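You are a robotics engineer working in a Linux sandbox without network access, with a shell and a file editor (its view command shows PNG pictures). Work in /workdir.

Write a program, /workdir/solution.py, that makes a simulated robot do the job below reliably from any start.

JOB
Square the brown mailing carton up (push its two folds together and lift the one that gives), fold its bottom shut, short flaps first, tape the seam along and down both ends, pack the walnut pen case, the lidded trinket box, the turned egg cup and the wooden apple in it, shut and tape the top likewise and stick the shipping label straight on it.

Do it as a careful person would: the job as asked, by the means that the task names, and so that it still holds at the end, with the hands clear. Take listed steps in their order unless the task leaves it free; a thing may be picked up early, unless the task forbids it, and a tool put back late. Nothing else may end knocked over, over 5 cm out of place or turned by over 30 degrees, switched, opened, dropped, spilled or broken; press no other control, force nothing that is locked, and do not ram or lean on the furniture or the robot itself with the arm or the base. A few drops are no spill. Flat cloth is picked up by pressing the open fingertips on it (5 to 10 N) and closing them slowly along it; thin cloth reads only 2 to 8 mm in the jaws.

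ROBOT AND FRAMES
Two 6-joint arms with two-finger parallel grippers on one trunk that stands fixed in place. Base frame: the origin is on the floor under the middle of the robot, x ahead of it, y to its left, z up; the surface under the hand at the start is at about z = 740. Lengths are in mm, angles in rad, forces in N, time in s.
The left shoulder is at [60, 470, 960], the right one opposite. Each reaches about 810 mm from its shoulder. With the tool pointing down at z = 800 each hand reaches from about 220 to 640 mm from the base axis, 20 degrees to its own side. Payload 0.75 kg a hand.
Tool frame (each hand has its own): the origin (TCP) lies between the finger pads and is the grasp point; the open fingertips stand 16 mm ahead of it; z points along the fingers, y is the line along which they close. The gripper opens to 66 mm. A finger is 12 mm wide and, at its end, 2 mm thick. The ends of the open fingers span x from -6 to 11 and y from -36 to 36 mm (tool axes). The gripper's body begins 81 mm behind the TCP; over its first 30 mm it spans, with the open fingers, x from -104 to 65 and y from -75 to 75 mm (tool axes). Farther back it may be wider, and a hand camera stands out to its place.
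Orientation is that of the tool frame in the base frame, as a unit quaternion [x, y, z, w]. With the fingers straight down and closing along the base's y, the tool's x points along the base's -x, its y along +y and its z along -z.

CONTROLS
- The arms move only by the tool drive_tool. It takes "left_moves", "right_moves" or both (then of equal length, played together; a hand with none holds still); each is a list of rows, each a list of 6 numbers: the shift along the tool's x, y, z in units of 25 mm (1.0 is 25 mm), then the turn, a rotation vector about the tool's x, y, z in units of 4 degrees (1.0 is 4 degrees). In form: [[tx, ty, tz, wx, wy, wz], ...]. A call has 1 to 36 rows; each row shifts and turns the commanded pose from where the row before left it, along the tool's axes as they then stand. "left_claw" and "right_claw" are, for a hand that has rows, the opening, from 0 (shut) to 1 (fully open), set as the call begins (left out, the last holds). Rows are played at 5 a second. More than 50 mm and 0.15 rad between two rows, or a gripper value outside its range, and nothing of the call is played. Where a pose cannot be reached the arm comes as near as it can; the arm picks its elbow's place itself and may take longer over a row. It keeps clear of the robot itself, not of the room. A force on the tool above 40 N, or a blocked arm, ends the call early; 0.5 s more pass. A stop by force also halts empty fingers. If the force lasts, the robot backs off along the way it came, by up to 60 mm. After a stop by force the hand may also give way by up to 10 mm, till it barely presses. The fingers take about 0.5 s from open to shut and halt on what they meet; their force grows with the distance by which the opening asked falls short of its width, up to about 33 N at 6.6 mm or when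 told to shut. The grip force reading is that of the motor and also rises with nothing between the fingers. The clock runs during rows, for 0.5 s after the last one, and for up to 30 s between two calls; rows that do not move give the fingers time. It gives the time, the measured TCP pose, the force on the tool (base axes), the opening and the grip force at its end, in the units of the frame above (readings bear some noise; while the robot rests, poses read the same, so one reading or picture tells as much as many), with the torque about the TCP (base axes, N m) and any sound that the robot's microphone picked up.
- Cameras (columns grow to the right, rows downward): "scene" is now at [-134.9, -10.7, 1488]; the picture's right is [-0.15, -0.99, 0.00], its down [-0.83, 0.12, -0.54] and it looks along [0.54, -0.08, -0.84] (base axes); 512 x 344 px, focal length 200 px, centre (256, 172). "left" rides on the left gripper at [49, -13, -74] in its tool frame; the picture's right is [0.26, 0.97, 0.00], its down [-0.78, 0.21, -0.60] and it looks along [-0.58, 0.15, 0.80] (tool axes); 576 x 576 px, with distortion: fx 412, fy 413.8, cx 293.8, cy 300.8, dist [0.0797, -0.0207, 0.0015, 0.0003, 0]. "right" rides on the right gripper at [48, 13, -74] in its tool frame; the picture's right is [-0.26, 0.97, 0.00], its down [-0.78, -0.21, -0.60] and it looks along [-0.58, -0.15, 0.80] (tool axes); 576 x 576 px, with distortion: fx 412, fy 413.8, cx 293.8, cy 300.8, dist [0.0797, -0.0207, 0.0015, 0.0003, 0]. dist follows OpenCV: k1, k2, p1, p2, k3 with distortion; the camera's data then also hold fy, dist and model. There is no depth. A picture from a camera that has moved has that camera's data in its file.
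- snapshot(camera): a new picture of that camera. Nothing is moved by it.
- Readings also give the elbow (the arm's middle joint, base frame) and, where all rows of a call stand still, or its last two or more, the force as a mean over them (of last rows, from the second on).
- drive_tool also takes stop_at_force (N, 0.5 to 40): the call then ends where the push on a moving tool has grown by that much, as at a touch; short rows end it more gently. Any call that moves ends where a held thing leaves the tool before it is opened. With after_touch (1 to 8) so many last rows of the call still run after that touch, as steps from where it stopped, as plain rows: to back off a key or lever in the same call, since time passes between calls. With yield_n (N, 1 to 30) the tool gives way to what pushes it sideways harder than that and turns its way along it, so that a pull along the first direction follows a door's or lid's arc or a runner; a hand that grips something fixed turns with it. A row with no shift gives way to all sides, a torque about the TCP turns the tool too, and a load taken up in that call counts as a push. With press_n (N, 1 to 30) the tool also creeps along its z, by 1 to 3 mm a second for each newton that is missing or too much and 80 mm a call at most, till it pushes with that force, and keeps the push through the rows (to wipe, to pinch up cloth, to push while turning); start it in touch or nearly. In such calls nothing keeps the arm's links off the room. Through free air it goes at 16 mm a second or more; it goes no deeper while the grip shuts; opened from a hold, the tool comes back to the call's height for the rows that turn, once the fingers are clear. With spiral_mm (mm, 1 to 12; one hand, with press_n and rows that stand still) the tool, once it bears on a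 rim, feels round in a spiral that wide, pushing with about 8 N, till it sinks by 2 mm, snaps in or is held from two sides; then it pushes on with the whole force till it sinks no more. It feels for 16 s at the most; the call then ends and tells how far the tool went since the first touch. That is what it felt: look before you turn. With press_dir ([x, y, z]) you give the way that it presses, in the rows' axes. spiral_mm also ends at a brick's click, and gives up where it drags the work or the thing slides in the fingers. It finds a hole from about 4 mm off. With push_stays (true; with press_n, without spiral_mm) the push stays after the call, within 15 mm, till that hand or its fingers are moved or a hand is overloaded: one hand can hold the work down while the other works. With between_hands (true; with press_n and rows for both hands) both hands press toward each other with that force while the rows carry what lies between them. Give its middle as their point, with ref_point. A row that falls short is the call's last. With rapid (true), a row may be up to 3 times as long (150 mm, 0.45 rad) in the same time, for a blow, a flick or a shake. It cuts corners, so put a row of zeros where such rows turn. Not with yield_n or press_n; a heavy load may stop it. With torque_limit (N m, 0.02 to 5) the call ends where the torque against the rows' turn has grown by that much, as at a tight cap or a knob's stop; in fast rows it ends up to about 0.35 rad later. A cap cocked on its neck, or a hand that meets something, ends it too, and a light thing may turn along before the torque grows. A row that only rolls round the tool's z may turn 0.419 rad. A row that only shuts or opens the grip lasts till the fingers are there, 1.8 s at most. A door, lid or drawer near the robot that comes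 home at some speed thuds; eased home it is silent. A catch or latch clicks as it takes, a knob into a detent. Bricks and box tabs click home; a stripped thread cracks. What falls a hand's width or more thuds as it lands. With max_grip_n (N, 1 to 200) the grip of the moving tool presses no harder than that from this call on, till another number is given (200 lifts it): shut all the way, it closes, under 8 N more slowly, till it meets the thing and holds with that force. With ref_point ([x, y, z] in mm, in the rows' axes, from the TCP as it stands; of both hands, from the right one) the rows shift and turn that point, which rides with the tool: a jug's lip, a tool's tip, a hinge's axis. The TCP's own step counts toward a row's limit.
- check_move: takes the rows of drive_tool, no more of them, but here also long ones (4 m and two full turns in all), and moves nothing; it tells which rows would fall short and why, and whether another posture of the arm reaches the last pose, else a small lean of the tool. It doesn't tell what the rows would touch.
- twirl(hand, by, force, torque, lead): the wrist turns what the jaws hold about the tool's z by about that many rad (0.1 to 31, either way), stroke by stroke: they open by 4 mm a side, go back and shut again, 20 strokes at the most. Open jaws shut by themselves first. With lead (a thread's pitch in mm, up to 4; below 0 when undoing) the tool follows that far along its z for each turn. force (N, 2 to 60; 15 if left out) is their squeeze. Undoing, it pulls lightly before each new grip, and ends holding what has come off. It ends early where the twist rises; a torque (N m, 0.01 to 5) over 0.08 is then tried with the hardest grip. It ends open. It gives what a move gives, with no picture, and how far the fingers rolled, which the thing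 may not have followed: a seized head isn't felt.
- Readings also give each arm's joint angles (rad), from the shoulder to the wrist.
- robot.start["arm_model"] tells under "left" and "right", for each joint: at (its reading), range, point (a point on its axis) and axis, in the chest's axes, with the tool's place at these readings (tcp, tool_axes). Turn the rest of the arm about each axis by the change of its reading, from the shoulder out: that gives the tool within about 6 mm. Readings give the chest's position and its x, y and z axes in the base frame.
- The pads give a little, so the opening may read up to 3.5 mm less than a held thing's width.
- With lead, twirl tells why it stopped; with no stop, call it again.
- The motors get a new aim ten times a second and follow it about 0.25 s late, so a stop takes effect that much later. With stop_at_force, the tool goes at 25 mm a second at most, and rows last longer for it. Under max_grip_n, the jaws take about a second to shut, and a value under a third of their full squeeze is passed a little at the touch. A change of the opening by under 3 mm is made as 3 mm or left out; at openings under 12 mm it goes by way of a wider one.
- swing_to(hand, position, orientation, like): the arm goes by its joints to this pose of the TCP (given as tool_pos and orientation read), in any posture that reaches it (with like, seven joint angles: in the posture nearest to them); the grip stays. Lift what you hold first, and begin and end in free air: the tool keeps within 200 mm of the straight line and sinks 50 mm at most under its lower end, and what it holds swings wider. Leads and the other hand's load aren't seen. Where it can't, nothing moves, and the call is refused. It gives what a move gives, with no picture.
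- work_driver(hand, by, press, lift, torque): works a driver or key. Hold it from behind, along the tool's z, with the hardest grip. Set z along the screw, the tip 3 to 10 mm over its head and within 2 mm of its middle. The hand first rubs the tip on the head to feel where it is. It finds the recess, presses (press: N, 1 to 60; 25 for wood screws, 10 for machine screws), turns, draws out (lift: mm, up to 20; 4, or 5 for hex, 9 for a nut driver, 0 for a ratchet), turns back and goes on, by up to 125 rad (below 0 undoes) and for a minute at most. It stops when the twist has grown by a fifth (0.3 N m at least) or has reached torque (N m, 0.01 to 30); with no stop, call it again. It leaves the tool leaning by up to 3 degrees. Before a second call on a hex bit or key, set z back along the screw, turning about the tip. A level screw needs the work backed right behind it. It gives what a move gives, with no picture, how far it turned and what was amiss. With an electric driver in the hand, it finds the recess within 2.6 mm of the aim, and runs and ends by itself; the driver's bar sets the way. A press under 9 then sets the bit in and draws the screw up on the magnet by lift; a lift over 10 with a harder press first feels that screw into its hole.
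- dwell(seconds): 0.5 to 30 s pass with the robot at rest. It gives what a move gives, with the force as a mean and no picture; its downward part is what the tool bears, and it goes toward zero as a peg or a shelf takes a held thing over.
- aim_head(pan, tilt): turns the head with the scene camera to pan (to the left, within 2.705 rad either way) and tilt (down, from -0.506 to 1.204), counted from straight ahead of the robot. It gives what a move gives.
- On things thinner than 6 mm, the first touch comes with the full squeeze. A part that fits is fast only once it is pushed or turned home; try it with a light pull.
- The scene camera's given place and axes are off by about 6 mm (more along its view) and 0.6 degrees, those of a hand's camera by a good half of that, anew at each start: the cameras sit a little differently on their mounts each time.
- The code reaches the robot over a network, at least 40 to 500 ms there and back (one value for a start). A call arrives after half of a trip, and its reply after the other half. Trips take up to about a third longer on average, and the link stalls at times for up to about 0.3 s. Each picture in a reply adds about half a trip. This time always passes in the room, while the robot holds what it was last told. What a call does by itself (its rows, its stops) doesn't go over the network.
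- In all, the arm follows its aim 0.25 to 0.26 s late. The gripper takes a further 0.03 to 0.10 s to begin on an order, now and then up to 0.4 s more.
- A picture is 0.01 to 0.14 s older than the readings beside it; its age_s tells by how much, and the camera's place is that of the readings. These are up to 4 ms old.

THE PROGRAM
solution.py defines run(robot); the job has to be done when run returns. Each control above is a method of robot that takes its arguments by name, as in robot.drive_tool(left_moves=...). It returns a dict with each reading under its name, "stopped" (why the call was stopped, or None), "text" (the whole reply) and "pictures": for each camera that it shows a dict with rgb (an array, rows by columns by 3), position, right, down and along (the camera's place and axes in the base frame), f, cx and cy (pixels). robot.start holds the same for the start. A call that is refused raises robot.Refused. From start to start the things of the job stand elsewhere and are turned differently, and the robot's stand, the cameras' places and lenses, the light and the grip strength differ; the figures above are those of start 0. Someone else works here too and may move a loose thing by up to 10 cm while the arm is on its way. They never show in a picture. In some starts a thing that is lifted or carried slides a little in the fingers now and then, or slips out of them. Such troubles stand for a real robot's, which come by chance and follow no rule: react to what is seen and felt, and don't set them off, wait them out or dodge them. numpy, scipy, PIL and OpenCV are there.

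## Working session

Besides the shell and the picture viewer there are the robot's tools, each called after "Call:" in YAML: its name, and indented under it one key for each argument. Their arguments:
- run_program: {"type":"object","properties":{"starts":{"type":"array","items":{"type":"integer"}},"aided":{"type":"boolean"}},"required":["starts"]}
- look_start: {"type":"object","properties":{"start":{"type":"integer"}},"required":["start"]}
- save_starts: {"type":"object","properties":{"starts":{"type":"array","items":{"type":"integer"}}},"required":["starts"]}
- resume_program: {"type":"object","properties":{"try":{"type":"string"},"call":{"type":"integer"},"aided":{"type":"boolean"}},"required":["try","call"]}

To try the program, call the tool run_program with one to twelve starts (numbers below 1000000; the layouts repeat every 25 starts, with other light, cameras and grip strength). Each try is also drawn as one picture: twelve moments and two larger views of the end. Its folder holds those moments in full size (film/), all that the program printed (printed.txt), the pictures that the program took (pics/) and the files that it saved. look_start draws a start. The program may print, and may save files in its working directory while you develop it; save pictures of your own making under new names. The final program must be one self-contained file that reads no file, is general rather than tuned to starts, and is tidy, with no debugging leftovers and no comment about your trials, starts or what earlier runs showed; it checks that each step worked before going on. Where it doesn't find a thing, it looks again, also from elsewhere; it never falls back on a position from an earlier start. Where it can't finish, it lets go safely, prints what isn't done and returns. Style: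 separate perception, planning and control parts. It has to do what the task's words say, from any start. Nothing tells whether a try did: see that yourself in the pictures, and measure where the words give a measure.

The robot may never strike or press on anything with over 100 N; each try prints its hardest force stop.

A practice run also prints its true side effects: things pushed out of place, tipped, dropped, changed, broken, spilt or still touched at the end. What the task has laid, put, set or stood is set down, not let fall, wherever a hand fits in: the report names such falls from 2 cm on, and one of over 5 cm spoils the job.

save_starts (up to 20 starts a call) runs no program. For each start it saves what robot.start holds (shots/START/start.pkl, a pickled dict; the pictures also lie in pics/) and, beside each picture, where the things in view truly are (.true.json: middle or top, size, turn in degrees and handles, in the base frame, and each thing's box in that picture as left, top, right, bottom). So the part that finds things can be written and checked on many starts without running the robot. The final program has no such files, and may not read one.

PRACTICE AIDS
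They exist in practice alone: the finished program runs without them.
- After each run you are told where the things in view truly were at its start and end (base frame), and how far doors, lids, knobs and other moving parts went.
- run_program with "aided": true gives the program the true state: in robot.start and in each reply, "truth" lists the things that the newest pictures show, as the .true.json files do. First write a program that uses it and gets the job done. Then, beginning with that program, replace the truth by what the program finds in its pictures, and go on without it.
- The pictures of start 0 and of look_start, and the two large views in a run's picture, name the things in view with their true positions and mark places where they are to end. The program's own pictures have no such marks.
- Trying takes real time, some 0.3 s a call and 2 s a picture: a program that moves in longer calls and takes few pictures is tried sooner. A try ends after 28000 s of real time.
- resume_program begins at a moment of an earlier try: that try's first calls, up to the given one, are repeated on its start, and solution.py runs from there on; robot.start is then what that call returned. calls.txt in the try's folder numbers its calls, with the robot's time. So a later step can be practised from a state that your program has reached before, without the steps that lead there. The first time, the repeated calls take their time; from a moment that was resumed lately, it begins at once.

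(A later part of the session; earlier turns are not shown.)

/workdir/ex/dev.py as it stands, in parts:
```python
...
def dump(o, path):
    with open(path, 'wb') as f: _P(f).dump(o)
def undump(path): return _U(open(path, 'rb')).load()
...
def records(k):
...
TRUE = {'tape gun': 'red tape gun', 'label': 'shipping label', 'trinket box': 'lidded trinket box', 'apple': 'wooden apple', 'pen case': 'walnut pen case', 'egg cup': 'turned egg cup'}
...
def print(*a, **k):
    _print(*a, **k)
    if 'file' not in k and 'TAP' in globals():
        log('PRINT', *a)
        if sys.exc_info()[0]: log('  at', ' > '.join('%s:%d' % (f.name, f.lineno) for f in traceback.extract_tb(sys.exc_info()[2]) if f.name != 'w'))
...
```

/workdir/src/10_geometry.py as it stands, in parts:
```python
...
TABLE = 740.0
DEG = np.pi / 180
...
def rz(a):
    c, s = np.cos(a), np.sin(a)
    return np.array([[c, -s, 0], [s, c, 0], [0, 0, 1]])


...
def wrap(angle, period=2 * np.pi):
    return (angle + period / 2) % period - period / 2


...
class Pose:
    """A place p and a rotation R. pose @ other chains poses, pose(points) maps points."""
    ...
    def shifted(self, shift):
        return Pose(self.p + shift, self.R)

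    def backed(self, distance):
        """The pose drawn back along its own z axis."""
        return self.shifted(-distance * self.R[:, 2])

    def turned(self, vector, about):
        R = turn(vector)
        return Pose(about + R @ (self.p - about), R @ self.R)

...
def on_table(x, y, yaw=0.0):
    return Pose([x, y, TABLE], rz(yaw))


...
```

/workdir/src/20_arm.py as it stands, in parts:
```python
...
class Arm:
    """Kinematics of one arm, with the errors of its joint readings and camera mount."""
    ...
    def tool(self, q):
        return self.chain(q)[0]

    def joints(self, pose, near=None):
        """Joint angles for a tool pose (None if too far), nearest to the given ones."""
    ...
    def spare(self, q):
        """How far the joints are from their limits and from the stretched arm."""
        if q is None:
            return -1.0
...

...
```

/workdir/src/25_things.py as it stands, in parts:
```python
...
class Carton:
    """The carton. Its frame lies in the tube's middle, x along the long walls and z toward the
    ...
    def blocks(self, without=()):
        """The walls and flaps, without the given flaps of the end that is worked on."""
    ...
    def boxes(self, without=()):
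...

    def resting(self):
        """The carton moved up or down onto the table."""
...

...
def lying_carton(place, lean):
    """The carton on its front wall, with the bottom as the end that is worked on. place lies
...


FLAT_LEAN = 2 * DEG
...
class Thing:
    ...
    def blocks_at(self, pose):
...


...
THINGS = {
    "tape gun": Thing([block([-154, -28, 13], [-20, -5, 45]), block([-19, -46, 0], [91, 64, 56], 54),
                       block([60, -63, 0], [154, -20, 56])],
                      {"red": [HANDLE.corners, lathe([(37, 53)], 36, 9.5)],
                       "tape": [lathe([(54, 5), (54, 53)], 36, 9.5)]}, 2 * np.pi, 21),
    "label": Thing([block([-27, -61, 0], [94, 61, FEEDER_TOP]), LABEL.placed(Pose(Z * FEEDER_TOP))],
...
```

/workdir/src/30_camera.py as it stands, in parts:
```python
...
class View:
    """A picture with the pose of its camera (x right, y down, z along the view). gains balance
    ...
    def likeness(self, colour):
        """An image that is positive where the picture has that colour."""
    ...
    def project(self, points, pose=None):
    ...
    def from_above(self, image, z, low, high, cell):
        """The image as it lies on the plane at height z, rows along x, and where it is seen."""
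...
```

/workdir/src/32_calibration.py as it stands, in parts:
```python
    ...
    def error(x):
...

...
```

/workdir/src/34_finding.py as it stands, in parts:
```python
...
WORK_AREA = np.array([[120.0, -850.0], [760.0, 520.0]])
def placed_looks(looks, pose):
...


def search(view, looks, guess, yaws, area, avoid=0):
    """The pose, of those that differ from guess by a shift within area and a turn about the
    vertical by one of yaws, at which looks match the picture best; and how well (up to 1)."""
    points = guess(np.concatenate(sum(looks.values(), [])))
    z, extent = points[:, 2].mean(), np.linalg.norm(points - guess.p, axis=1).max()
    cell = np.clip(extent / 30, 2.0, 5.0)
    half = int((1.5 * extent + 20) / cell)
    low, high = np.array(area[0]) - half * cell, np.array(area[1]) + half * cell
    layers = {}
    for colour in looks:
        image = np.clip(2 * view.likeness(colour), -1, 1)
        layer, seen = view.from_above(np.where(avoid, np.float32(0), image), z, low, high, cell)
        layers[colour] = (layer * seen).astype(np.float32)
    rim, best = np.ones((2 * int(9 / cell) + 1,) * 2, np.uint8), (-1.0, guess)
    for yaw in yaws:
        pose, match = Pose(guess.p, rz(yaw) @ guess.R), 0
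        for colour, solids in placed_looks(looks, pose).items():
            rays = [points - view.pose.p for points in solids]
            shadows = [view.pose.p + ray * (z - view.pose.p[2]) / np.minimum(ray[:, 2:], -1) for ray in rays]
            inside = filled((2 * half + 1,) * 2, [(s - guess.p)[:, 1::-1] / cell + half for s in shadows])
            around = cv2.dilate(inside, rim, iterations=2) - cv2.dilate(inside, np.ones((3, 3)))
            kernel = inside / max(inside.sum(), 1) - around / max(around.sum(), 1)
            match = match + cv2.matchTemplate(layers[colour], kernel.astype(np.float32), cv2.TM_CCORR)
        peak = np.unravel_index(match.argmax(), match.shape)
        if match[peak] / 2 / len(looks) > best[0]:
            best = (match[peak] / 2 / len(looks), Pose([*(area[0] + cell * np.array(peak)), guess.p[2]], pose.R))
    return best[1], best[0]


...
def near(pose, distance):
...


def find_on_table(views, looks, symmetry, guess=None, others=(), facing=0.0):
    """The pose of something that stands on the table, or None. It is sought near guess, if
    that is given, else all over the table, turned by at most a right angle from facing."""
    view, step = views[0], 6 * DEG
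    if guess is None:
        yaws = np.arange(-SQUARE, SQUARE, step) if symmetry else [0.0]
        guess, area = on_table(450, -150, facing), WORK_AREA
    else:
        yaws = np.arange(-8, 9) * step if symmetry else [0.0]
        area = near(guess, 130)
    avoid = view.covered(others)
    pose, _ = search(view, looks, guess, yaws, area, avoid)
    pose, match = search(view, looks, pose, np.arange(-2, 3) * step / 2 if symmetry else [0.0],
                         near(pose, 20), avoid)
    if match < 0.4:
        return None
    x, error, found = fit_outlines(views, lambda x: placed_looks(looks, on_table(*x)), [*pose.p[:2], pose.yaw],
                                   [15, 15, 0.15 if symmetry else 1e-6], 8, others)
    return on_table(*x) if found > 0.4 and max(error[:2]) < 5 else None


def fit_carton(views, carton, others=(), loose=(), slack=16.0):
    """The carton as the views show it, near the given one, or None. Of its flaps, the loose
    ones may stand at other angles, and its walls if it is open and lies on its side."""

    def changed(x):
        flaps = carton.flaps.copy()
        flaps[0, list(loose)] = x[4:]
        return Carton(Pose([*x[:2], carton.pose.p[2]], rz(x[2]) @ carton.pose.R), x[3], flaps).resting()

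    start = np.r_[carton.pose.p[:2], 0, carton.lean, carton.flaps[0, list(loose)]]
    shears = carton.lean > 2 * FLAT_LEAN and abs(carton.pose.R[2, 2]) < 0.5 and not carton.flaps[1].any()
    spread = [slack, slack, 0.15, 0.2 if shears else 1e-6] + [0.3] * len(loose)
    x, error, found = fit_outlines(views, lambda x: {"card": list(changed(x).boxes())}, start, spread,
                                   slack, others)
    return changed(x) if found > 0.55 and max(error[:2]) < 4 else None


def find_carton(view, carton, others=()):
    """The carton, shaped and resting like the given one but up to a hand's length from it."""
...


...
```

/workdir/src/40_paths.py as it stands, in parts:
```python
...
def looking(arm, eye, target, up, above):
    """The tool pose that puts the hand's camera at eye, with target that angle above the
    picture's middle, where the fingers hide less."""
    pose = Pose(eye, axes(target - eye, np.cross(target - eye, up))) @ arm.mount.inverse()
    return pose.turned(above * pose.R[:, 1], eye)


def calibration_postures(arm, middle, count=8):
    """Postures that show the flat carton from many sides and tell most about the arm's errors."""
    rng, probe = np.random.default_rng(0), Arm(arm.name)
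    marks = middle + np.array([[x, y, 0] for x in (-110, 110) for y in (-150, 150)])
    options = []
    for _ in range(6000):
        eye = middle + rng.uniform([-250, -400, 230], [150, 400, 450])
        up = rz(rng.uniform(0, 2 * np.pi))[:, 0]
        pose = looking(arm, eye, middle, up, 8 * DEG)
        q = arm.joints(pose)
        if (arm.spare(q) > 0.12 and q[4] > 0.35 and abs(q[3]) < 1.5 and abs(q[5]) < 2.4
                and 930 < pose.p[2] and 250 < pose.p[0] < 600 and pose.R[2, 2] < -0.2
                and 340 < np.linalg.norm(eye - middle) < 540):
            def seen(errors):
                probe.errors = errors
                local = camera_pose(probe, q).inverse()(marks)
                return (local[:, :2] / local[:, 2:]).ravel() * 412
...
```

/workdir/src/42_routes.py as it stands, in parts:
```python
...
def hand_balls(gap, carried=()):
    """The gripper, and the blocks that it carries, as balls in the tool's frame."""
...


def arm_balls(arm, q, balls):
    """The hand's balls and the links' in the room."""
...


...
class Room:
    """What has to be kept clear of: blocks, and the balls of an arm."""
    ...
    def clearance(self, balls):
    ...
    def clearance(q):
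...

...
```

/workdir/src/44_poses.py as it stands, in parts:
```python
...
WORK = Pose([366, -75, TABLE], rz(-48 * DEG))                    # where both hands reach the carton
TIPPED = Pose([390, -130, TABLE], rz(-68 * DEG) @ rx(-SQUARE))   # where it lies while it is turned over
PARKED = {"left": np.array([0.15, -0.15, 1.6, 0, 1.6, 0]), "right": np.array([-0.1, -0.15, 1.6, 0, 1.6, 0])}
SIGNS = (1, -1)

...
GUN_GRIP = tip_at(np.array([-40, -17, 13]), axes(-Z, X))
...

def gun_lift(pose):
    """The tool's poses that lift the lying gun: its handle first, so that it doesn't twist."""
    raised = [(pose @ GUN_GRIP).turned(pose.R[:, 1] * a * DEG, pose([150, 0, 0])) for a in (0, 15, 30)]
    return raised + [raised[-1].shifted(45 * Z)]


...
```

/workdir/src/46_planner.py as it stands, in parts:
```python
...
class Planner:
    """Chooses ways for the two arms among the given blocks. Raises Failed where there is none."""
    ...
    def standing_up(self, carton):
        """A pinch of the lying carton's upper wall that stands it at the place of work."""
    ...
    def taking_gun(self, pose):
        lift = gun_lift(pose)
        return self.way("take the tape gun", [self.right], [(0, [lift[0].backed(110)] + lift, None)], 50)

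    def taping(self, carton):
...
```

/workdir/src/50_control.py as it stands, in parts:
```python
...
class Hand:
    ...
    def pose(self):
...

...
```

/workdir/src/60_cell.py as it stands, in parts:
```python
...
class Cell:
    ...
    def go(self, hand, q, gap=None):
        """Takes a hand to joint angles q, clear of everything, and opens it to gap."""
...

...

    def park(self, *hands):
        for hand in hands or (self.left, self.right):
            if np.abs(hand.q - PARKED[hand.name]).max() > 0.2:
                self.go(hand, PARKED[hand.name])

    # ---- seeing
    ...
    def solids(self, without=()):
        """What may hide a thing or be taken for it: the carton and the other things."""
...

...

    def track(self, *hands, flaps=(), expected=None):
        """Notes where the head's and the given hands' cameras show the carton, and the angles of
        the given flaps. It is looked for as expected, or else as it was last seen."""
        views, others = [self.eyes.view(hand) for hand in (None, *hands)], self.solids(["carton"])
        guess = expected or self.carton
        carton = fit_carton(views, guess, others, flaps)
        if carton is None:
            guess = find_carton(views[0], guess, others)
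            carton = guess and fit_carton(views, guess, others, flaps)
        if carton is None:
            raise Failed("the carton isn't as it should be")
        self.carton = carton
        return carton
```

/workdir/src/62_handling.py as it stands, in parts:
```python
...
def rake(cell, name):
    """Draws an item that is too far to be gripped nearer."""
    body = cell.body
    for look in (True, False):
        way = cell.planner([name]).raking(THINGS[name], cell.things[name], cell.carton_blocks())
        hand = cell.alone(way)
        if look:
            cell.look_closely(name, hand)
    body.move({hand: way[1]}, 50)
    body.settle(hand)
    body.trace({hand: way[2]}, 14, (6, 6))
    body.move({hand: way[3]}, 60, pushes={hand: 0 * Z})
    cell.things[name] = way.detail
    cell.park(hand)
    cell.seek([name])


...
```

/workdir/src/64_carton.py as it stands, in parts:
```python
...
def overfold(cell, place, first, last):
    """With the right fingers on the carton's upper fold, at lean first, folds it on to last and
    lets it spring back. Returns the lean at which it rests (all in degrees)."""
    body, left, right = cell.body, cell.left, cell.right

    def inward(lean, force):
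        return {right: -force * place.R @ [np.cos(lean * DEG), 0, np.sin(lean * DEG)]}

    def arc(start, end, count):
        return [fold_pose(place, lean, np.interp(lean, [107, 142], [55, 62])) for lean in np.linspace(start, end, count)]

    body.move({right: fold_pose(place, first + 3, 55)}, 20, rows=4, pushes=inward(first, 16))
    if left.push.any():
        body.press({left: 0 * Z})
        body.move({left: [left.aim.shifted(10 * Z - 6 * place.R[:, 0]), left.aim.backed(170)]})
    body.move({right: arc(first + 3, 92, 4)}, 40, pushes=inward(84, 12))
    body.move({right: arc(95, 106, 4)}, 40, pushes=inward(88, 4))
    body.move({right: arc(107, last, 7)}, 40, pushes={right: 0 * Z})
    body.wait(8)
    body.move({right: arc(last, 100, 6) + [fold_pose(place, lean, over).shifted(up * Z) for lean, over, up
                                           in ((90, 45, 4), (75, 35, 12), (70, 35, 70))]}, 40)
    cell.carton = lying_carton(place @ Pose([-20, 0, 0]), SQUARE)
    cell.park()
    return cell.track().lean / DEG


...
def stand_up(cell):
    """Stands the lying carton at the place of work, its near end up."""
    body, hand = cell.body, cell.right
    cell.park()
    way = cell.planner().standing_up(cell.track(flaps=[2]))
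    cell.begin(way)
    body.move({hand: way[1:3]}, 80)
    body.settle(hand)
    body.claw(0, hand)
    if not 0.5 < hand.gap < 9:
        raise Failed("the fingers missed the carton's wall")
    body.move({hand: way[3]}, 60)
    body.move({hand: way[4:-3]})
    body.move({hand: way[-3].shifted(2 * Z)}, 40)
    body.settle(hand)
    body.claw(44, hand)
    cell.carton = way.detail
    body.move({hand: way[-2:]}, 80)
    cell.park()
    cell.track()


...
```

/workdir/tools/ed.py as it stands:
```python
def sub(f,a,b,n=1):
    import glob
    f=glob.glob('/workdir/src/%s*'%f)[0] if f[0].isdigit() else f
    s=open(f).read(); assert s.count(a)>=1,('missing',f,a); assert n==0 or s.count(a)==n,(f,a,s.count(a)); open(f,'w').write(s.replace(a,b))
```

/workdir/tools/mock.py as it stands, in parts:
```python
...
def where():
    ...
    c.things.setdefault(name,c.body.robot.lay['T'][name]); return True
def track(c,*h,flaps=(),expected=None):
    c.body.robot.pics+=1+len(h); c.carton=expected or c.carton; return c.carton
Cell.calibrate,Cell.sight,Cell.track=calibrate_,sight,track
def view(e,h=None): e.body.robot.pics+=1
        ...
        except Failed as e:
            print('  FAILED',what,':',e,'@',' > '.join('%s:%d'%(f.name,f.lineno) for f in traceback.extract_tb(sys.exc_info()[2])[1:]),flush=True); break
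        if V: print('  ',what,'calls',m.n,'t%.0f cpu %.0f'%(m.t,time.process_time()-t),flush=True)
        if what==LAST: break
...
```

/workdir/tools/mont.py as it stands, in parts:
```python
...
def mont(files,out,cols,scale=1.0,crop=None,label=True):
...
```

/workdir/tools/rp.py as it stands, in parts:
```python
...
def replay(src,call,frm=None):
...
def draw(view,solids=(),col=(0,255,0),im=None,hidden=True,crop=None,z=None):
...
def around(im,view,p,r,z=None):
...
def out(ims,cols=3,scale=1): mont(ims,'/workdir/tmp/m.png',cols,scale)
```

View /workdir/tmp/m.png

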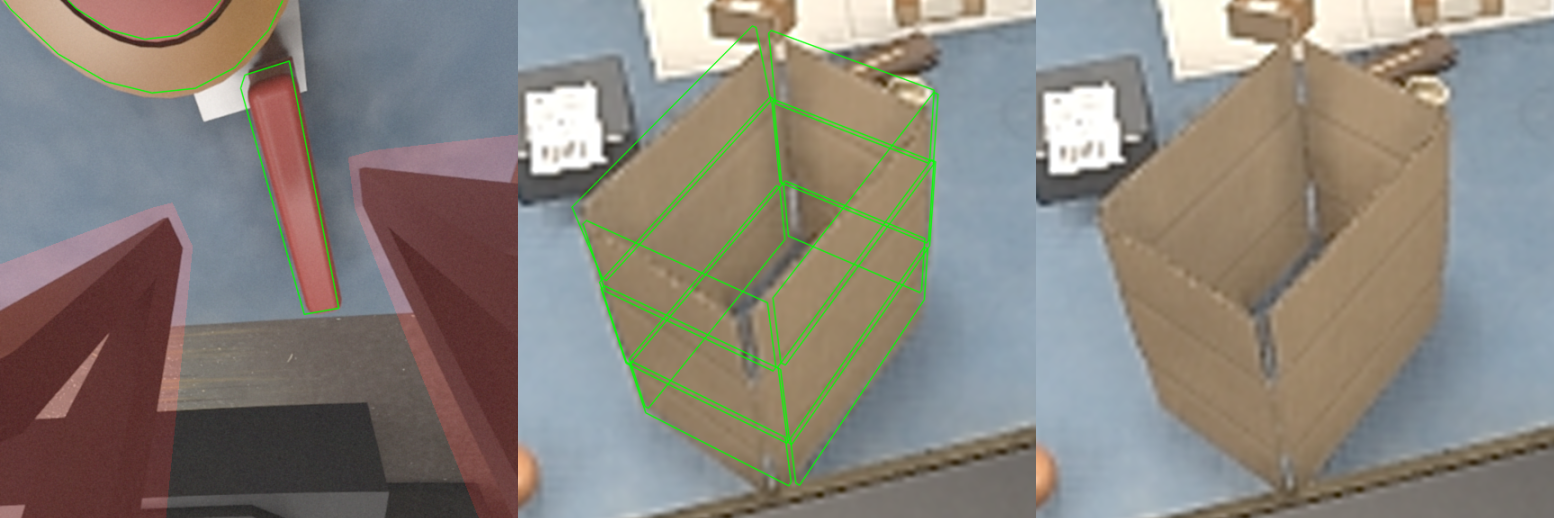

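```bash
cd /workdir && cat > tmp/t3.py <<'E'
exec(open('/workdir/tools/rp.py').read())
c=Carton(WORK).resting()
for n,eye in (('left',(340,380,1150)),('right',(330,-520,1150))):
    a=Arm(n); print(n,'old',a.tool(PARKED[n]).p,a.tool(PARKED[n]).R[:,2])
    for above in (20,22):
        P=looking(a,np.array(eye,float),np.array([380,-100,830.]),Z,above*DEG); q=a.joints(P); print(np.round(q,2).tolist(),P.p,P.R[:,2].round(2).tolist())
        v=View(dict(rgb=np.zeros((576,576,3),np.uint8),position=(P@a.mount).p,right=(P@a.mount).R[:,0],down=(P@a.mount).R[:,1],along=(P@a.mount).R[:,2],f=412,cx=293,cy=300))
        px=v.project(c.boxes().reshape(-1,3)); print(px.min(0),px.max(0))
E
python3 tmp/t3.py
```

```text
left old [ 386.9  420.6 1102.9] [ 0.1 -0.  -1. ]
[-0.02, 0.01, 2.31, 1.84, 1.86, 0.59] [ 339.9  292.2 1131.7] [-0.01, -0.92, 0.38]
[172.9 312.3] [382.9 608.9]
[-0.01, 0.02, 2.31, 1.87, 1.88, 0.58] [ 339.2  291.7 1134.6] [-0.02, -0.91, 0.41]
[169.4 326.4] [381.  631.3]
right old [ 388.9 -503.  1102.9] [ 0.1 -0.  -1. ]
[-0.52, 0.06, 2.21, 1.52, 2.15, 0.66] [ 332.9 -433.6 1126.3] [0.02, 0.95, 0.32]
[206.4 288.4] [424.9 579.2]
[-0.51, 0.07, 2.21, 1.54, 2.17, 0.66] [ 332.2 -432.8 1129.2] [0.01, 0.94, 0.35]
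[209.2 302.4] [428.4 600.3]
```

```bash
cd /workdir && python3 - <<'E'
exec(open('tools/ed.py').read())
sub('40','pose.turned(above * pose.R[:, 1], eye)','pose.turned(-above * pose.R[:, 1], eye)')
sub('40','looking(arm, eye, middle, up, 8 * DEG)','looking(arm, eye, middle, up, -8 * DEG)')
E
cat > tmp/t3.py <<'E'
exec(open('/workdir/tools/rp.py').read())
c=Carton(WORK).resting()
for n,eyes in (('left',[(340,400,1200),(420,380,1200)]),('right',[(330,-540,1200),(420,-540,1200)])):
  a=Arm(n)
  for eye in eyes:
    for up in (Z,-Z,X,-X):
        P=looking(a,np.array(eye,float),np.array([380,-100,830.]),up,22*DEG); q=a.joints(P)
        if q is None: continue
        v=View(dict(rgb=np.zeros((576,576,3),np.uint8),position=(P@a.mount).p,right=(P@a.mount).R[:,0],down=(P@a.mount).R[:,1],along=(P@a.mount).R[:,2],f=412,cx=293,cy=300))
        px=v.project(c.boxes().reshape(-1,3)); print(n,up,np.round(q,2).tolist(),P.p,P.R[:,2].round(2).tolist(),px.min(0),px.max(0))
E
python3 tmp/t3.py
```

```text
left [0. 0. 1.] [-0.24, -0.29, 2.09, 1.2, 1.54, 1.06] [ 350.1  349.8 1126.4] [0.17, -0.92, -0.36] [243.4 -20.7] [472.5 265.7]
left [-0. -0. -1.] [0.11, -0.2, 1.56, 0.68, 1.72, -1.53] [ 340.7  314.5 1173.1] [-0.05, -0.62, -0.78] [213.3 -18. ] [409.3 266.6]
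left [1. 0. 0.] [-0.02, -0.56, 2.04, 0.82, 1.31, 2.98] [ 316.5  334.3 1143.8] [0.32, -0.7, -0.64] [205.1  33.2] [467.2 259.6]
left [-1. -0. -0.] [-0.08, -0.01, 1.6, 1.02, 1.83, -0.28] [ 374.4  330.  1155.8] [-0.2, -0.84, -0.5] [201.4  -4.1] [467.6 227.3]
left [0. 0. 1.] [-0.13, 0.02, 1.74, 1.17, 1.59, 1.07] [ 422.   330.2 1125.5] [0.02, -0.93, -0.38] [237.  -26.7] [483.7 267.8]
left [-0. -0. -1.] [0.15, 0.1, 1.21, 0.68, 1.83, -1.6] [ 406.9  296.  1171.4] [-0.15, -0.59, -0.79] [205.5 -19.8] [414.9 270.9]
left [1. 0. 0.] [0.03, -0.24, 1.77, 0.8, 1.38, 2.98] [ 385.5  318.4 1144.8] [0.2, -0.71, -0.67] [202.3  39. ] [471.4 274. ]
left [-1. -0. -0.] [0.0, 0.31, 1.18, 1.04, 1.94, -0.13] [ 443.3  307.9 1152.1] [-0.33, -0.8, -0.5] [197.4 -26.4] [472.5 223.1]
right [0. 0. 1.] [-0.7, -0.13, 1.9, 1.03, 1.91, 0.89] [ 341.3 -494.7 1123.5] [0.2, 0.89, -0.41] [ 99.5 -57.6] [353.7 242.9]
right [-0. -0. -1.] [-0.35, -0.18, 1.53, 0.62, 1.98, -1.88] [ 333.4 -456.3 1168.1] [-0.03, 0.58, -0.82] [167.   15.3] [372.4 287.1]
right [1. 0. 0.] [-0.65, -0.44, 1.95, 0.83, 1.73, 2.52] [ 308.4 -477.5 1139.5] [0.34, 0.65, -0.67] [93.1 14.9] [358.  259.7]
right [-1. -0. -0.] [-0.45, 0.07, 1.48, 0.88, 2.13, -0.49] [ 366.3 -473.5 1152. ] [-0.18, 0.81, -0.56] [145.8  -1. ] [412.  239.8]
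right [0. 0. 1.] [-0.52, 0.19, 1.5, 1.04, 1.97, 0.94] [ 421.9 -493.5 1123.4] [0.01, 0.91, -0.42] [113.  -60.8] [356.2 244.1]
right [-0. -0. -1.] [-0.26, 0.14, 1.16, 0.62, 2.09, -1.94] [ 406.4 -457.4 1168. ] [-0.15, 0.56, -0.82] [163.3  14.5] [360.5 290.1]
right [1. 0. 0.] [-0.48, -0.12, 1.64, 0.79, 1.75, 2.62] [ 385.1 -480.9 1142.3] [0.19, 0.69, -0.7] [93.7 29.9] [358.1 262.5]
right [-1. -0. -0.] [-0.33, 0.43, 0.99, 0.96, 2.27, -0.28] [ 443.1 -470.  1149. ] [-0.33, 0.78, -0.53] [145.3  -5.3] [410.9 229.5]
```

```bash
cd /workdir && sed -i 's/(340,400,1200),(420,380,1200)/(330,410,1220),/; s/(330,-540,1200),(420,-540,1200)/(300,-550,1220),/; s/(Z,-Z,X,-X)/(-Z,-Z-.5*X,-Z+.5*X)/; s/22\*DEG/19*DEG/' tmp/t3.py && python3 tmp/t3.py
```

```text
left [-0. -0. -1.] [0.11, -0.22, 1.5, 0.62, 1.78, -1.48] [ 332.8  326.5 1187.5] [-0.03, -0.57, -0.82] [213.8  19.5] [398.8 283.9]
left [-0.5 -0.  -1. ] [0.05, -0.1, 1.43, 0.75, 1.9, -1.01] [ 346.1  328.3 1186.9] [-0.17, -0.64, -0.75] [192.3  33.4] [403.3 288.5]
left [ 0.5  0.  -1. ] [0.13, -0.38, 1.67, 0.56, 1.59, -2.02] [ 319.9  329.4 1182. ] [0.15, -0.55, -0.82] [210.   49.6] [446.8 278.5]
right [-0. -0. -1.] [-0.4, -0.26, 1.53, 0.57, 2.02, -1.85] [ 309.  -468.9 1183. ] [0.01, 0.53, -0.85] [178.8  51.2] [375.4 302.4]
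right [-0.5 -0.  -1. ] [-0.4, -0.13, 1.45, 0.65, 2.14, -1.32] [ 322.2 -471.7 1182.4] [-0.13, 0.61, -0.78] [177.8  77.1] [415.4 297.4]
right [ 0.5  0.  -1. ] [-0.48, -0.42, 1.69, 0.59, 1.87, -2.49] [ 295.1 -471.4 1177.2] [0.2, 0.5, -0.84] [126.4  60.3] [352.8 312. ]
```

```bash
cd /workdir && python3 - <<'E'
exec(open('tools/ed.py').read())
sub('44','''PARKED = {"left": np.array([0.15, -0.15, 1.6, 0, 1.6, 0]), "right": np.array([-0.1, -0.15, 1.6, 0, 1.6, 0])}
''','''PARKED = {"left": np.array([0.11, -0.22, 1.5, 0.62, 1.78, -1.48]),       # out of the way, watching the carton
          "right": np.array([-0.4, -0.26, 1.53, 0.57, 2.0, -1.85])}
''')
sub('34','''def search(view, looks, guess, yaws, area, avoid=0):
    """The pose, of those that differ from guess by a shift within area and a turn about the
    vertical by one of yaws, at which looks match the picture best; and how well (up to 1)."""''',
'''def search(view, looks, guess, yaws, area, avoid, least_seen=0.6):
    """The pose, of those that differ from guess by a shift within area and a turn about the
    vertical by one of yaws, at which looks match the picture best; and how well (up to 1).
    What is hidden doesn't count against a pose, as long as the share least_seen is in view."""''')
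sub('34','''    layers = {}
    for colour in looks:
        image = np.clip(2 * view.likeness(colour), -1, 1)
        layer, seen = view.from_above(np.where(avoid, np.float32(0), image), z, low, high, cell)
        layers[colour] = (layer * seen).astype(np.float32)
''','''    blocked, seen = view.from_above(avoid, z, low, high, cell)
    seen = np.float32(seen & (blocked == 0))
    layers = {colour: seen * view.from_above(np.clip(2 * view.likeness(colour), -1, 1), z, low, high, cell)[0]
              for colour in looks}
''')
sub('34','''        pose, match = Pose(guess.p, rz(yaw) @ guess.R), 0
''','''        pose, match, weights = Pose(guess.p, rz(yaw) @ guess.R), 0, 0
''')
sub('34','''            kernel = inside / max(inside.sum(), 1) - around / max(around.sum(), 1)
            match = match + cv2.matchTemplate(layers[colour], kernel.astype(np.float32), cv2.TM_CCORR)
        peak = np.unravel_index(match.argmax(), match.shape)
        if match[peak] / 2 / len(looks) > best[0]:
            best = (match[peak] / 2 / len(looks), Pose([*(area[0] + cell * np.array(peak)), guess.p[2]], pose.R))
''','''            kernel = np.float32(inside / max(inside.sum(), 1) - around / max(around.sum(), 1)) / 2 / len(looks)
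            match, weights = match + cv2.matchTemplate(layers[colour], kernel, cv2.TM_CCORR), weights + abs(kernel)
        match /= np.maximum(cv2.matchTemplate(seen, weights, cv2.TM_CCORR), least_seen) ** 0.7
        peak = np.unravel_index(match.argmax(), match.shape)
        if match[peak] > best[0]:
            best = (match[peak], Pose([*(area[0] + cell * np.array(peak)), guess.p[2]], pose.R))
''')
sub('34','''    pose, _ = search(view, looks, guess, yaws, area, avoid)
    pose, match = search(view, looks, pose, np.arange(-2, 3) * step / 2 if symmetry else [0.0],
                         near(pose, 20), avoid)
''','''    least_seen = 0.8 if area is WORK_AREA else 0.4
    pose, _ = search(view, looks, guess, yaws, area, avoid, least_seen)
    pose, match = search(view, looks, pose, np.arange(-2, 3) * step / 2 if symmetry else [0.0],
                         near(pose, 20), avoid, least_seen)
''')
sub('34','''    ones may stand at other angles, and its walls if it is open and lies on its side."""''','''    ones may stand at other angles, and so may its walls as long as neither end is shut."""''')
sub('34','''    shears = carton.lean > 2 * FLAT_LEAN and abs(carton.pose.R[2, 2]) < 0.5 and not carton.flaps[1].any()
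    spread = [slack, slack, 0.15, 0.2 if shears else 1e-6] + [0.3] * len(loose)''','''    shears = carton.lean > 2 * FLAT_LEAN and carton.flaps[:, 0].max() < 80 * DEG
    spread = [slack, slack, 0.15, 0.008 * slack if shears else 1e-6] + [0.3] * len(loose)''')
sub('60','''    def park(self, *hands):
        for hand in hands or (self.left, self.right):
            if np.abs(hand.q - PARKED[hand.name]).max() > 0.2:
                self.go(hand, PARKED[hand.name])
''','''    def parked(self):
        return [hand for hand in (self.left, self.right) if np.abs(hand.q - PARKED[hand.name]).max() < 0.2]

    def park(self, *hands):
        for hand in hands or (self.left, self.right):
            if hand not in self.parked():
                self.go(hand, PARKED[hand.name])
''')
sub('60','''    def track(self, *hands, flaps=(), expected=None):
        """Notes where the head's and the given hands' cameras show the carton, and the angles of
        the given flaps. It is looked for as expected, or else as it was last seen."""
        views, others = [self.eyes.view(hand) for hand in (None, *hands)], self.solids(["carton"])
        guess = expected or self.carton
        carton = fit_carton(views, guess, others, flaps)
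        if carton is None:
            guess = find_carton(views[0], guess, others)
            carton = guess and fit_carton(views, guess, others, flaps)
''','''    def track(self, *hands, flaps=(), slack=16.0):
        """Notes where the head, the parked hands and the given ones see the carton, and the angles
        of the given flaps. It is looked for within slack of where it should be, then farther off."""
        views = [self.eyes.view(hand) for hand in (None, *hands, *self.parked())]
        others = self.solids(["carton"])
        carton = fit_carton(views, self.carton, others, flaps, slack)
        if carton is None:
            guess = find_carton(views[0], self.carton, others)
            carton = guess and fit_carton(views, guess, others, flaps, slack)
''')
sub('64','''    cell.park(hand)
    cell.track(expected=lying_carton(goal, FLAT_LEAN))''','''    cell.carton = lying_carton(goal, FLAT_LEAN)''')
sub('64','return cell.track().lean / DEG','cell.track(slack=30)')
sub('64','''lets it spring back. Returns the lean at which it rests (all in degrees)."""''','''lets it spring back (angles in degrees)."""''')
sub('64','standing_up(cell.track(flaps=[2]))','standing_up(cell.track())')
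sub('tools/mock.py','''def track(c,*h,flaps=(),expected=None):
    c.body.robot.pics+=1+len(h); c.carton=expected or c.carton; return c.carton''','''def track(c,*h,**k):
    c.body.robot.pics+=1+len(h)+len(c.parked()); return c.carton''')
E
cat > tmp/t2.py <<'E'
exec(open('/workdir/tools/rp.py').read())
R=records(51); what,JOB,T,W,t=(lambda:(globals().__setitem__('TAP',None),undump(glob.glob('/workdir/runs/051*/ck_05*')[0]))[1])()
pickle.dump(0,open('x','wb'))
E
cat > tmp/views.py <<'E'
"""views.py run frm call : saves the views of a run (replayed with its own code) to tmp/views_<run>.pkl"""
import sys,os; os.environ['OLD']=sys.argv[1]
exec(open('/workdir/tools/rp.py').read())
replay(int(sys.argv[1]),int(sys.argv[3]),int(sys.argv[2]))
dump((VIEWS,STATE,TAP.W),'/workdir/tmp/views_%s.pkl'%sys.argv[1]); print(sorted(VIEWS))
E
mv tmp/views.py tools/views.py; python3 tools/views.py 51 42 264
cat > tmp/t2.py <<'E'
exec(open('/workdir/tools/rp.py').read())
VIEWS,STATE,W=undump('/workdir/tmp/views_51.pkl')
_s=search
def search(*a,**k):
    r=_s(*a,**k); M.append(round(float(r[1]),2)); return r
for n,names in ((262,['tape gun']),(46,['trinket box']),(69,['apple']),(91,['egg cup']),(44,THINGS),(110,THINGS),(264,['tape gun','label','apple'])):
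    things,carton,T=STATE[n]
    for name in names:
        M=[]; others=list(carton.boxes())+[p for k,P in things.items() if k!=name for s in placed_looks(THINGS[k].looks,P).values() for p in s]
        P=find_on_table([VIEWS[n]],THINGS[name].looks,THINGS[name].symmetry,things[name],others); t=T[TRUE[name]]; Q=W@Pose(t['centre'],rz((t['yaw']+90*(name=='label'))*DEG))
        print(n,name,M,P and ((P.p-Q.p)[:2],round(wrap(P.yaw-Q.yaw,THINGS[name].symmetry or 1e-3)/DEG,1)))
E
python3 tmp/t2.py
```

```text
Trouble with the step 'tape the bottom': the tape gun isn't where it was.
ended at call 264
[43, 44, 46, 69, 91, 109, 110, 111, 114, 115, 116, 146, 147, 165, 166, 197, 213, 234, 249, 260, 262, 264]
262 tape gun [0.53, 0.53] (array([-1.8,  0.3]), np.float64(0.4))
46 trinket box [0.91, 0.9] (array([ 1. , -0.3]), np.float64(-0.0))
69 apple [0.92, 0.92] (array([-2.2,  0.9]), np.float64(-0.0))
91 egg cup [0.95, 0.94] (array([0.3, 0. ]), np.float64(-0.0))
44 tape gun [0.75, 0.75] (array([-0.2,  1.2]), np.float64(-0.5))
44 label [0.91, 0.91] (array([-0.5, -1.3]), np.float64(0.3))
44 trinket box [0.85, 0.84] (array([ 0.3, -1.1]), np.float64(-0.0))
44 apple [0.84, 0.84] (array([4.6, 1.6]), np.float64(-0.0))
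44 pen case [0.63, 0.63] (array([ 4.3, -4.2]), np.float64(7.7))
44 egg cup [0.78, 0.78] None
110 tape gun [0.74, 0.74] (array([0. , 1.2]), np.float64(-0.4))
110 label [0.91, 0.91] (array([-0.4, -1.4]), np.float64(-0.2))
110 trinket box [0.82, 0.82] (array([ 0.9, -1.7]), np.float64(-0.0))
110 apple [0.79, 0.79] (array([4.1, 1.6]), np.float64(-0.0))
110 pen case [0.6, 0.6] (array([-0.8, -0.3]), np.float64(6.7))
110 egg cup [0.77, 0.77] (array([-6. ,  0.9]), np.float64(0.0))
264 tape gun [0.74, 0.74] (array([-0.2,  1.3]), np.float64(-0.4))
264 label [0.47, 0.54] None
264 apple [0.79, 0.79] (array([4.6, 1.4]), np.float64(-0.0))
```

```bash
cd /workdir && cat > tmp/t2.py <<'E'
exec(open('/workdir/tools/rp.py').read())
VIEWS,STATE,W=undump('/workdir/tmp/views_51.pkl'); ims=[]
for n,name in ((44,'egg cup'),(110,'egg cup'),(44,'pen case'),(44,'apple')):
    things,carton,T=STATE[n]; t=T[TRUE[name]]; Q=W@on_table(*t['centre'][:2],t['yaw']*DEG); v=VIEWS[n]
    im=draw(v,sum(placed_looks(THINGS[name].looks,Q).values(),[]),z=8); ims.append(around(im,v,Q.p+20*Z,150,8))
for n,name in ((44,'egg cup'),(110,'egg cup'),(44,'pen case'),(44,'apple')):
    things,carton,T=STATE[n]; t=T[TRUE[name]]; Q=W@on_table(*t['centre'][:2],t['yaw']*DEG); v=VIEWS[n]
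    L=v.likeness(list(THINGS[name].looks)[0]); im=cv2.resize(cv2.applyColorMap(np.uint8(np.clip(128+100*L,0,255)),cv2.COLORMAP_TWILIGHT_SHIFTED),None,fx=8,fy=8,interpolation=cv2.INTER_NEAREST)
    ims.append(around(draw(v,sum(placed_looks(THINGS[name].looks,Q).values(),[]),im=im,z=8),v,Q.p+20*Z,150,8))
out(ims,4,.8)
E
python3 tmp/t2.py
```

```text
(no output)
```

View /workdir/tmp/m.png

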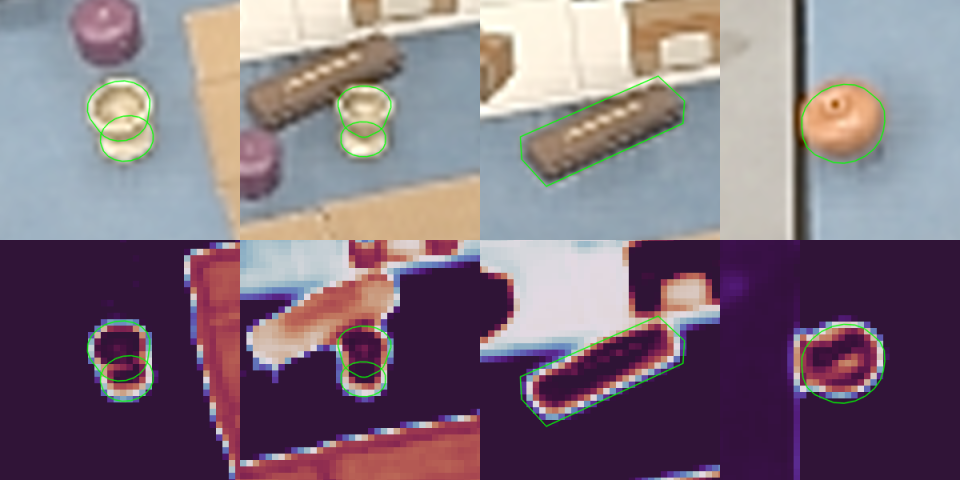

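```bash
cd /workdir && python3 - <<'E'
exec(open('tools/ed.py').read())
sub('34','''    return on_table(*x) if found > 0.4 and max(error[:2]) < 5 else None
''','''    if found > 0.4 and max(error[:2]) < 5:
        return on_table(*x)
    return pose if match > 0.6 else None
''')
sub('44','''def gun_lift(pose):
    """The tool's poses that lift the lying gun: its handle first, so that it doesn't twist."""
    raised = [(pose @ GUN_GRIP).turned(pose.R[:, 1] * a * DEG, pose([150, 0, 0])) for a in (0, 15, 30)]
''','''def gun_lift(pose, pull):
    """The tool's poses that lift the lying gun: its handle first, so that it doesn't twist, while
    its nose slides nearer by pull."""
    raised = [(pose @ GUN_GRIP).turned(pose.R[:, 1] * 30 * DEG * share, pose([150, 0, 0]))
              .shifted(-pull * share * pose.R[:, 0]) for share in (0, 0.5, 1)]
''')
sub('46','''        lift = gun_lift(pose)
        return self.way("take the tape gun", [self.right], [(0, [lift[0].backed(110)] + lift, None)], 50)
''','''        options = [(0.2 * pull, [(pose @ GUN_GRIP).backed(110)] + gun_lift(pose, pull), None) for pull in (0, 30, 60, 90)]
        return self.way("take the tape gun", [self.right], options, 50)
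''')
E
cat > tools/mock_more.py <<'E'
def why(arm,poses,gap,blocks,carried=(),q=None):
    out=[]
    for P in poses:
        q=arm.joints(P,q)
        if q is None: out.append('far'); continue
        B=arm_balls(arm,q,hand_balls(gap,carried)); d=np.array([[Room([b]).clearance(x[None]) for x in B] for b in blocks]); i,j=np.unravel_index(d.argmin(),d.shape)
        out.append('sp%.0f q5 %.1f b%d/%d %.0f low%.0f'%(200*arm.spare(q),q[4],i,j,d[i,j],(B[18:37,2]-B[18:37,3]).min()-TABLE))
    print('     ',arm.name,' | '.join(out))
if os.environ.get('WHY'):
    _way=Planner.way
    def way(p,what,arms,options,gap,parts=(),carried=(),**k):
        options=list(options)
        try: return _way(p,what,arms,options,gap,parts,carried,**k)
        except Failed:
            if os.environ['WHY'] in what and 'ways:' not in where():
                print('   WHY',what,len(options),[tuple(b.pose.p[:2].round().astype(int).tolist()) for b in p.blocks])
                for o in options[:int(os.environ.get('N',3))]:
                    for a in arms: why(a,o[1],gap,p.blocks+list(parts),carried)
            raise
    Planner.way=way
def picture(cell,im=None,extra=()):
    S=.36
    def px(p): p=np.array(p,float)[...,:2]; return np.stack([(450-p[...,1])*S,(820-p[...,0])*S],-1).astype(np.int32)
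    im=np.full((int(680*S),int(1280*S),3),255,np.uint8); cv2.polylines(im,[px(cell.table)],True,(255,150,100))
    for b in cell.carton.blocks()+cell.fixtures: cv2.polylines(im,[cv2.convexHull(px(b.corners))],True,(0,120,200))
    for n,P in cell.things.items():
        for b in THINGS[n].blocks_at(P): cv2.polylines(im,[cv2.convexHull(px(b.skin))],True,{'pen':(20,50,90),'tri':(200,0,160),'egg':(0,180,180),'app':(0,140,0),'lab':(0,0,0),'tap':(0,0,255)}[n[:3]],2)
    for y in (470,-470): cv2.circle(im,tuple(px([60,y]).tolist()),int(600*S),(220,220,220))
    im[-1]=0; im[:,-1]=0; return im
TILES=[]
E
python3 - <<'E'
exec(open('/workdir/tools/ed.py').read())
sub('/workdir/tools/mock.py','''flush=True); break
        if V''','''flush=True); TILES.append(picture(job.cell)); cv2.putText(TILES[-1],'%d %s'%(s,what),(2,14),0,.5,(0,0,0),1); break
        if V''')
open('/workdir/tools/mock.py','a').write('''if TILES:
    sys.path.append('/workdir/tools'); from mont import mont; mont(TILES[:12],'/workdir/tmp/m.png',3,1)
''')
E
export OMP_NUM_THREADS=1 OPENBLAS_NUM_THREADS=1; WHY=gun python3 tools/mock.py 0 1 3 10 11 13 15 16 19 21 22 12 14 | cut -c1-250
```

```text
LAYOUT 0
  FAILED make room : there is no place to square the carton up @ make_room:2440 > plan_workplace:73 > plan_workplace:1496
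LAYOUT 1
   workplace [ 393.1 -179.7] as is ['trinket box', 'apple'] 0s
   workplace [ 393.1 -179.7] as is [] 0s
  FAILED pack the pen case : there is no room or reach to draw the item nearer @ <lambda>:2421 > pack:1998 > rake:1958 > raking:1433 > way:13 > way:1224
LAYOUT 3
   workplace [440. -70.]  ['trinket box', 'apple', 'pen case', 'egg cup'] 1s
  FAILED make room : there is no way to put the pen case aside @ make_room:2448
LAYOUT 10
   workplace [380. -90.]  ['trinket box', 'apple'] 1s
   workplace [380. -90.] as is [] 0s
  FAILED pack the pen case : there is no room or reach to draw the item nearer @ <lambda>:2421 > pack:1998 > rake:1958 > raking:1433 > way:13 > way:1224
LAYOUT 11
   workplace [ 440. -230.]  ['trinket box', 'pen case', 'egg cup'] 1s
   workplace [ 440. -230.] as is [] 0s
  FAILED pack the apple : the apple can't be brought to the carton @ <lambda>:2421 > pack:1999
LAYOUT 13
   workplace [ 380. -130.]  ['trinket box', 'apple', 'egg cup'] 1s
   workplace [ 380. -130.] as is [] 0s
  FAILED pack the pen case : there is no room or reach to draw the item nearer @ <lambda>:2421 > pack:1998 > rake:1958 > raking:1433 > way:13 > way:1224
LAYOUT 15
   workplace [ 395. -150.]  ['trinket box', 'apple'] 1s
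   workplace [ 395. -150.] as is [] 0s
  FAILED pack the pen case : there is no room or reach to draw the item nearer @ <lambda>:2421 > pack:1998 > rake:1958 > raking:1433 > way:13 > way:1224
LAYOUT 16
   workplace [ 410. -230.]  ['trinket box', 'apple', 'egg cup'] 1s
   workplace [ 410. -230.] as is [] 0s
  FAILED pack the egg cup : the egg cup can't be brought to the carton @ <lambda>:2421 > pack:1999
LAYOUT 19
   workplace [ 425. -110.]  ['tape gun', 'egg cup'] 2s
   WHY take the tape gun 4 [(-107, 0), (945, 0), (682, 174), (649, 173), (318, 168), (432, 204), (675, -151), (423, 127)]
      right sp-3 q5 1.0 b0/37 211 low206 | sp-3 q5 0.7 b0/28 156 low96 | sp-7 q5 1.2 b0/37 191 low128 | sp-7 q5 1.7 b0/37 175 low150 | sp-7 q5 1.8 b0/37 180 low195
      right sp-3 q5 1.0 b0/37 211 low206 | sp-3 q5 0.7 b0/28 156 low96 | sp-6 q5 1.2 b0/37 194 low128 | sp-7 q5 1.6 b0/37 184 low150 | sp-7 q5 1.7 b0/37 189 low195
      right sp-3 q5 1.0 b0/37 211 low206 | sp-3 q5 0.7 b0/28 156 low96 | sp-6 q5 1.1 b0/37 197 low128 | sp-7 q5 1.6 b0/37 191 low150 | sp-6 q5 1.7 b0/37 197 low195
  FAILED make room : there is no room or reach to take the tape gun @ make_room:2446 > <genexpr>:2446 > put_aside:2043 > take_gun:2006 > taking_gun:1364 > way:13 > way:1224
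LAYOUT 21
   workplace [ 389.7 -125.5] as is ['apple', 'egg cup'] 0s
   workplace [ 389.7 -125.5] as is [] 0s
  FAILED pack the pen case : there is no room or reach to draw the item nearer @ <lambda>:2421 > pack:1998 > rake:1958 > raking:1433 > way:13 > way:1224
LAYOUT 22
   workplace [ 395. -230.]  ['tape gun', 'trinket box', 'apple', 'pen case', 'egg cup'] 2s
   HIT right fixture -1 lay_gun:2023<put_aside:2044
   HIT right fixture -8 lay_gun:2025<put_aside:2044
   HIT right fixture -29 lay_gun:2027<put_aside:2044
   HIT right fixture -43 lay_gun:2029<put_aside:2044
   HIT right fixture -43 claw:1707<let_go:1912
  FAILED make room : there is no way to put the pen case aside @ make_room:2448
LAYOUT 12
   workplace [403.5 -98.3] as is ['apple', 'egg cup'] 0s
   workplace [403.5 -98.3] as is [] 0s
   WHY take the tape gun 4 [(-107, 0), (961, 0), (701, 140), (669, 131), (563, 93), (649, -178), (650, -320), (330, -400)]
      right sp-1 q5 1.1 b7/10 191 low206 | sp-1 q5 0.9 b7/28 133 low96 | sp-4 q5 1.4 b6/15 149 low128 | sp-3 q5 2.0 b1/36 130 low150 | sp-2 q5 2.2 b1/36 133 low195
      right sp-1 q5 1.1 b7/10 191 low206 | sp-1 q5 0.9 b7/28 133 low96 | sp-4 q5 1.3 b6/15 158 low128 | sp-4 q5 1.9 b0/37 158 low150 | sp-3 q5 2.0 b0/37 162 low195
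      right sp-1 q5 1.1 b7/10 191 low206 | sp-1 q5 0.9 b7/28 133 low96 | sp-4 q5 1.3 b7/12 155 low128 | sp-4 q5 1.7 b7/9 163 low150 | sp-3 q5 1.9 b0/37 176 low195
  FAILED tape the bottom : there is no room or reach to take the tape gun @ tape:2457 > take_gun:2006 > taking_gun:1364 > way:13 > way:1224
LAYOUT 14
   workplace [ 406.9 -146.4] as is ['apple', 'egg cup'] 0s
   workplace [ 406.9 -146.4] as is [] 0s
   HIT right pen case -1 rake:1964<pack:1998
  FAILED pack the trinket box : the trinket box can't be brought to the carton @ <lambda>:2421 > pack:1999
```

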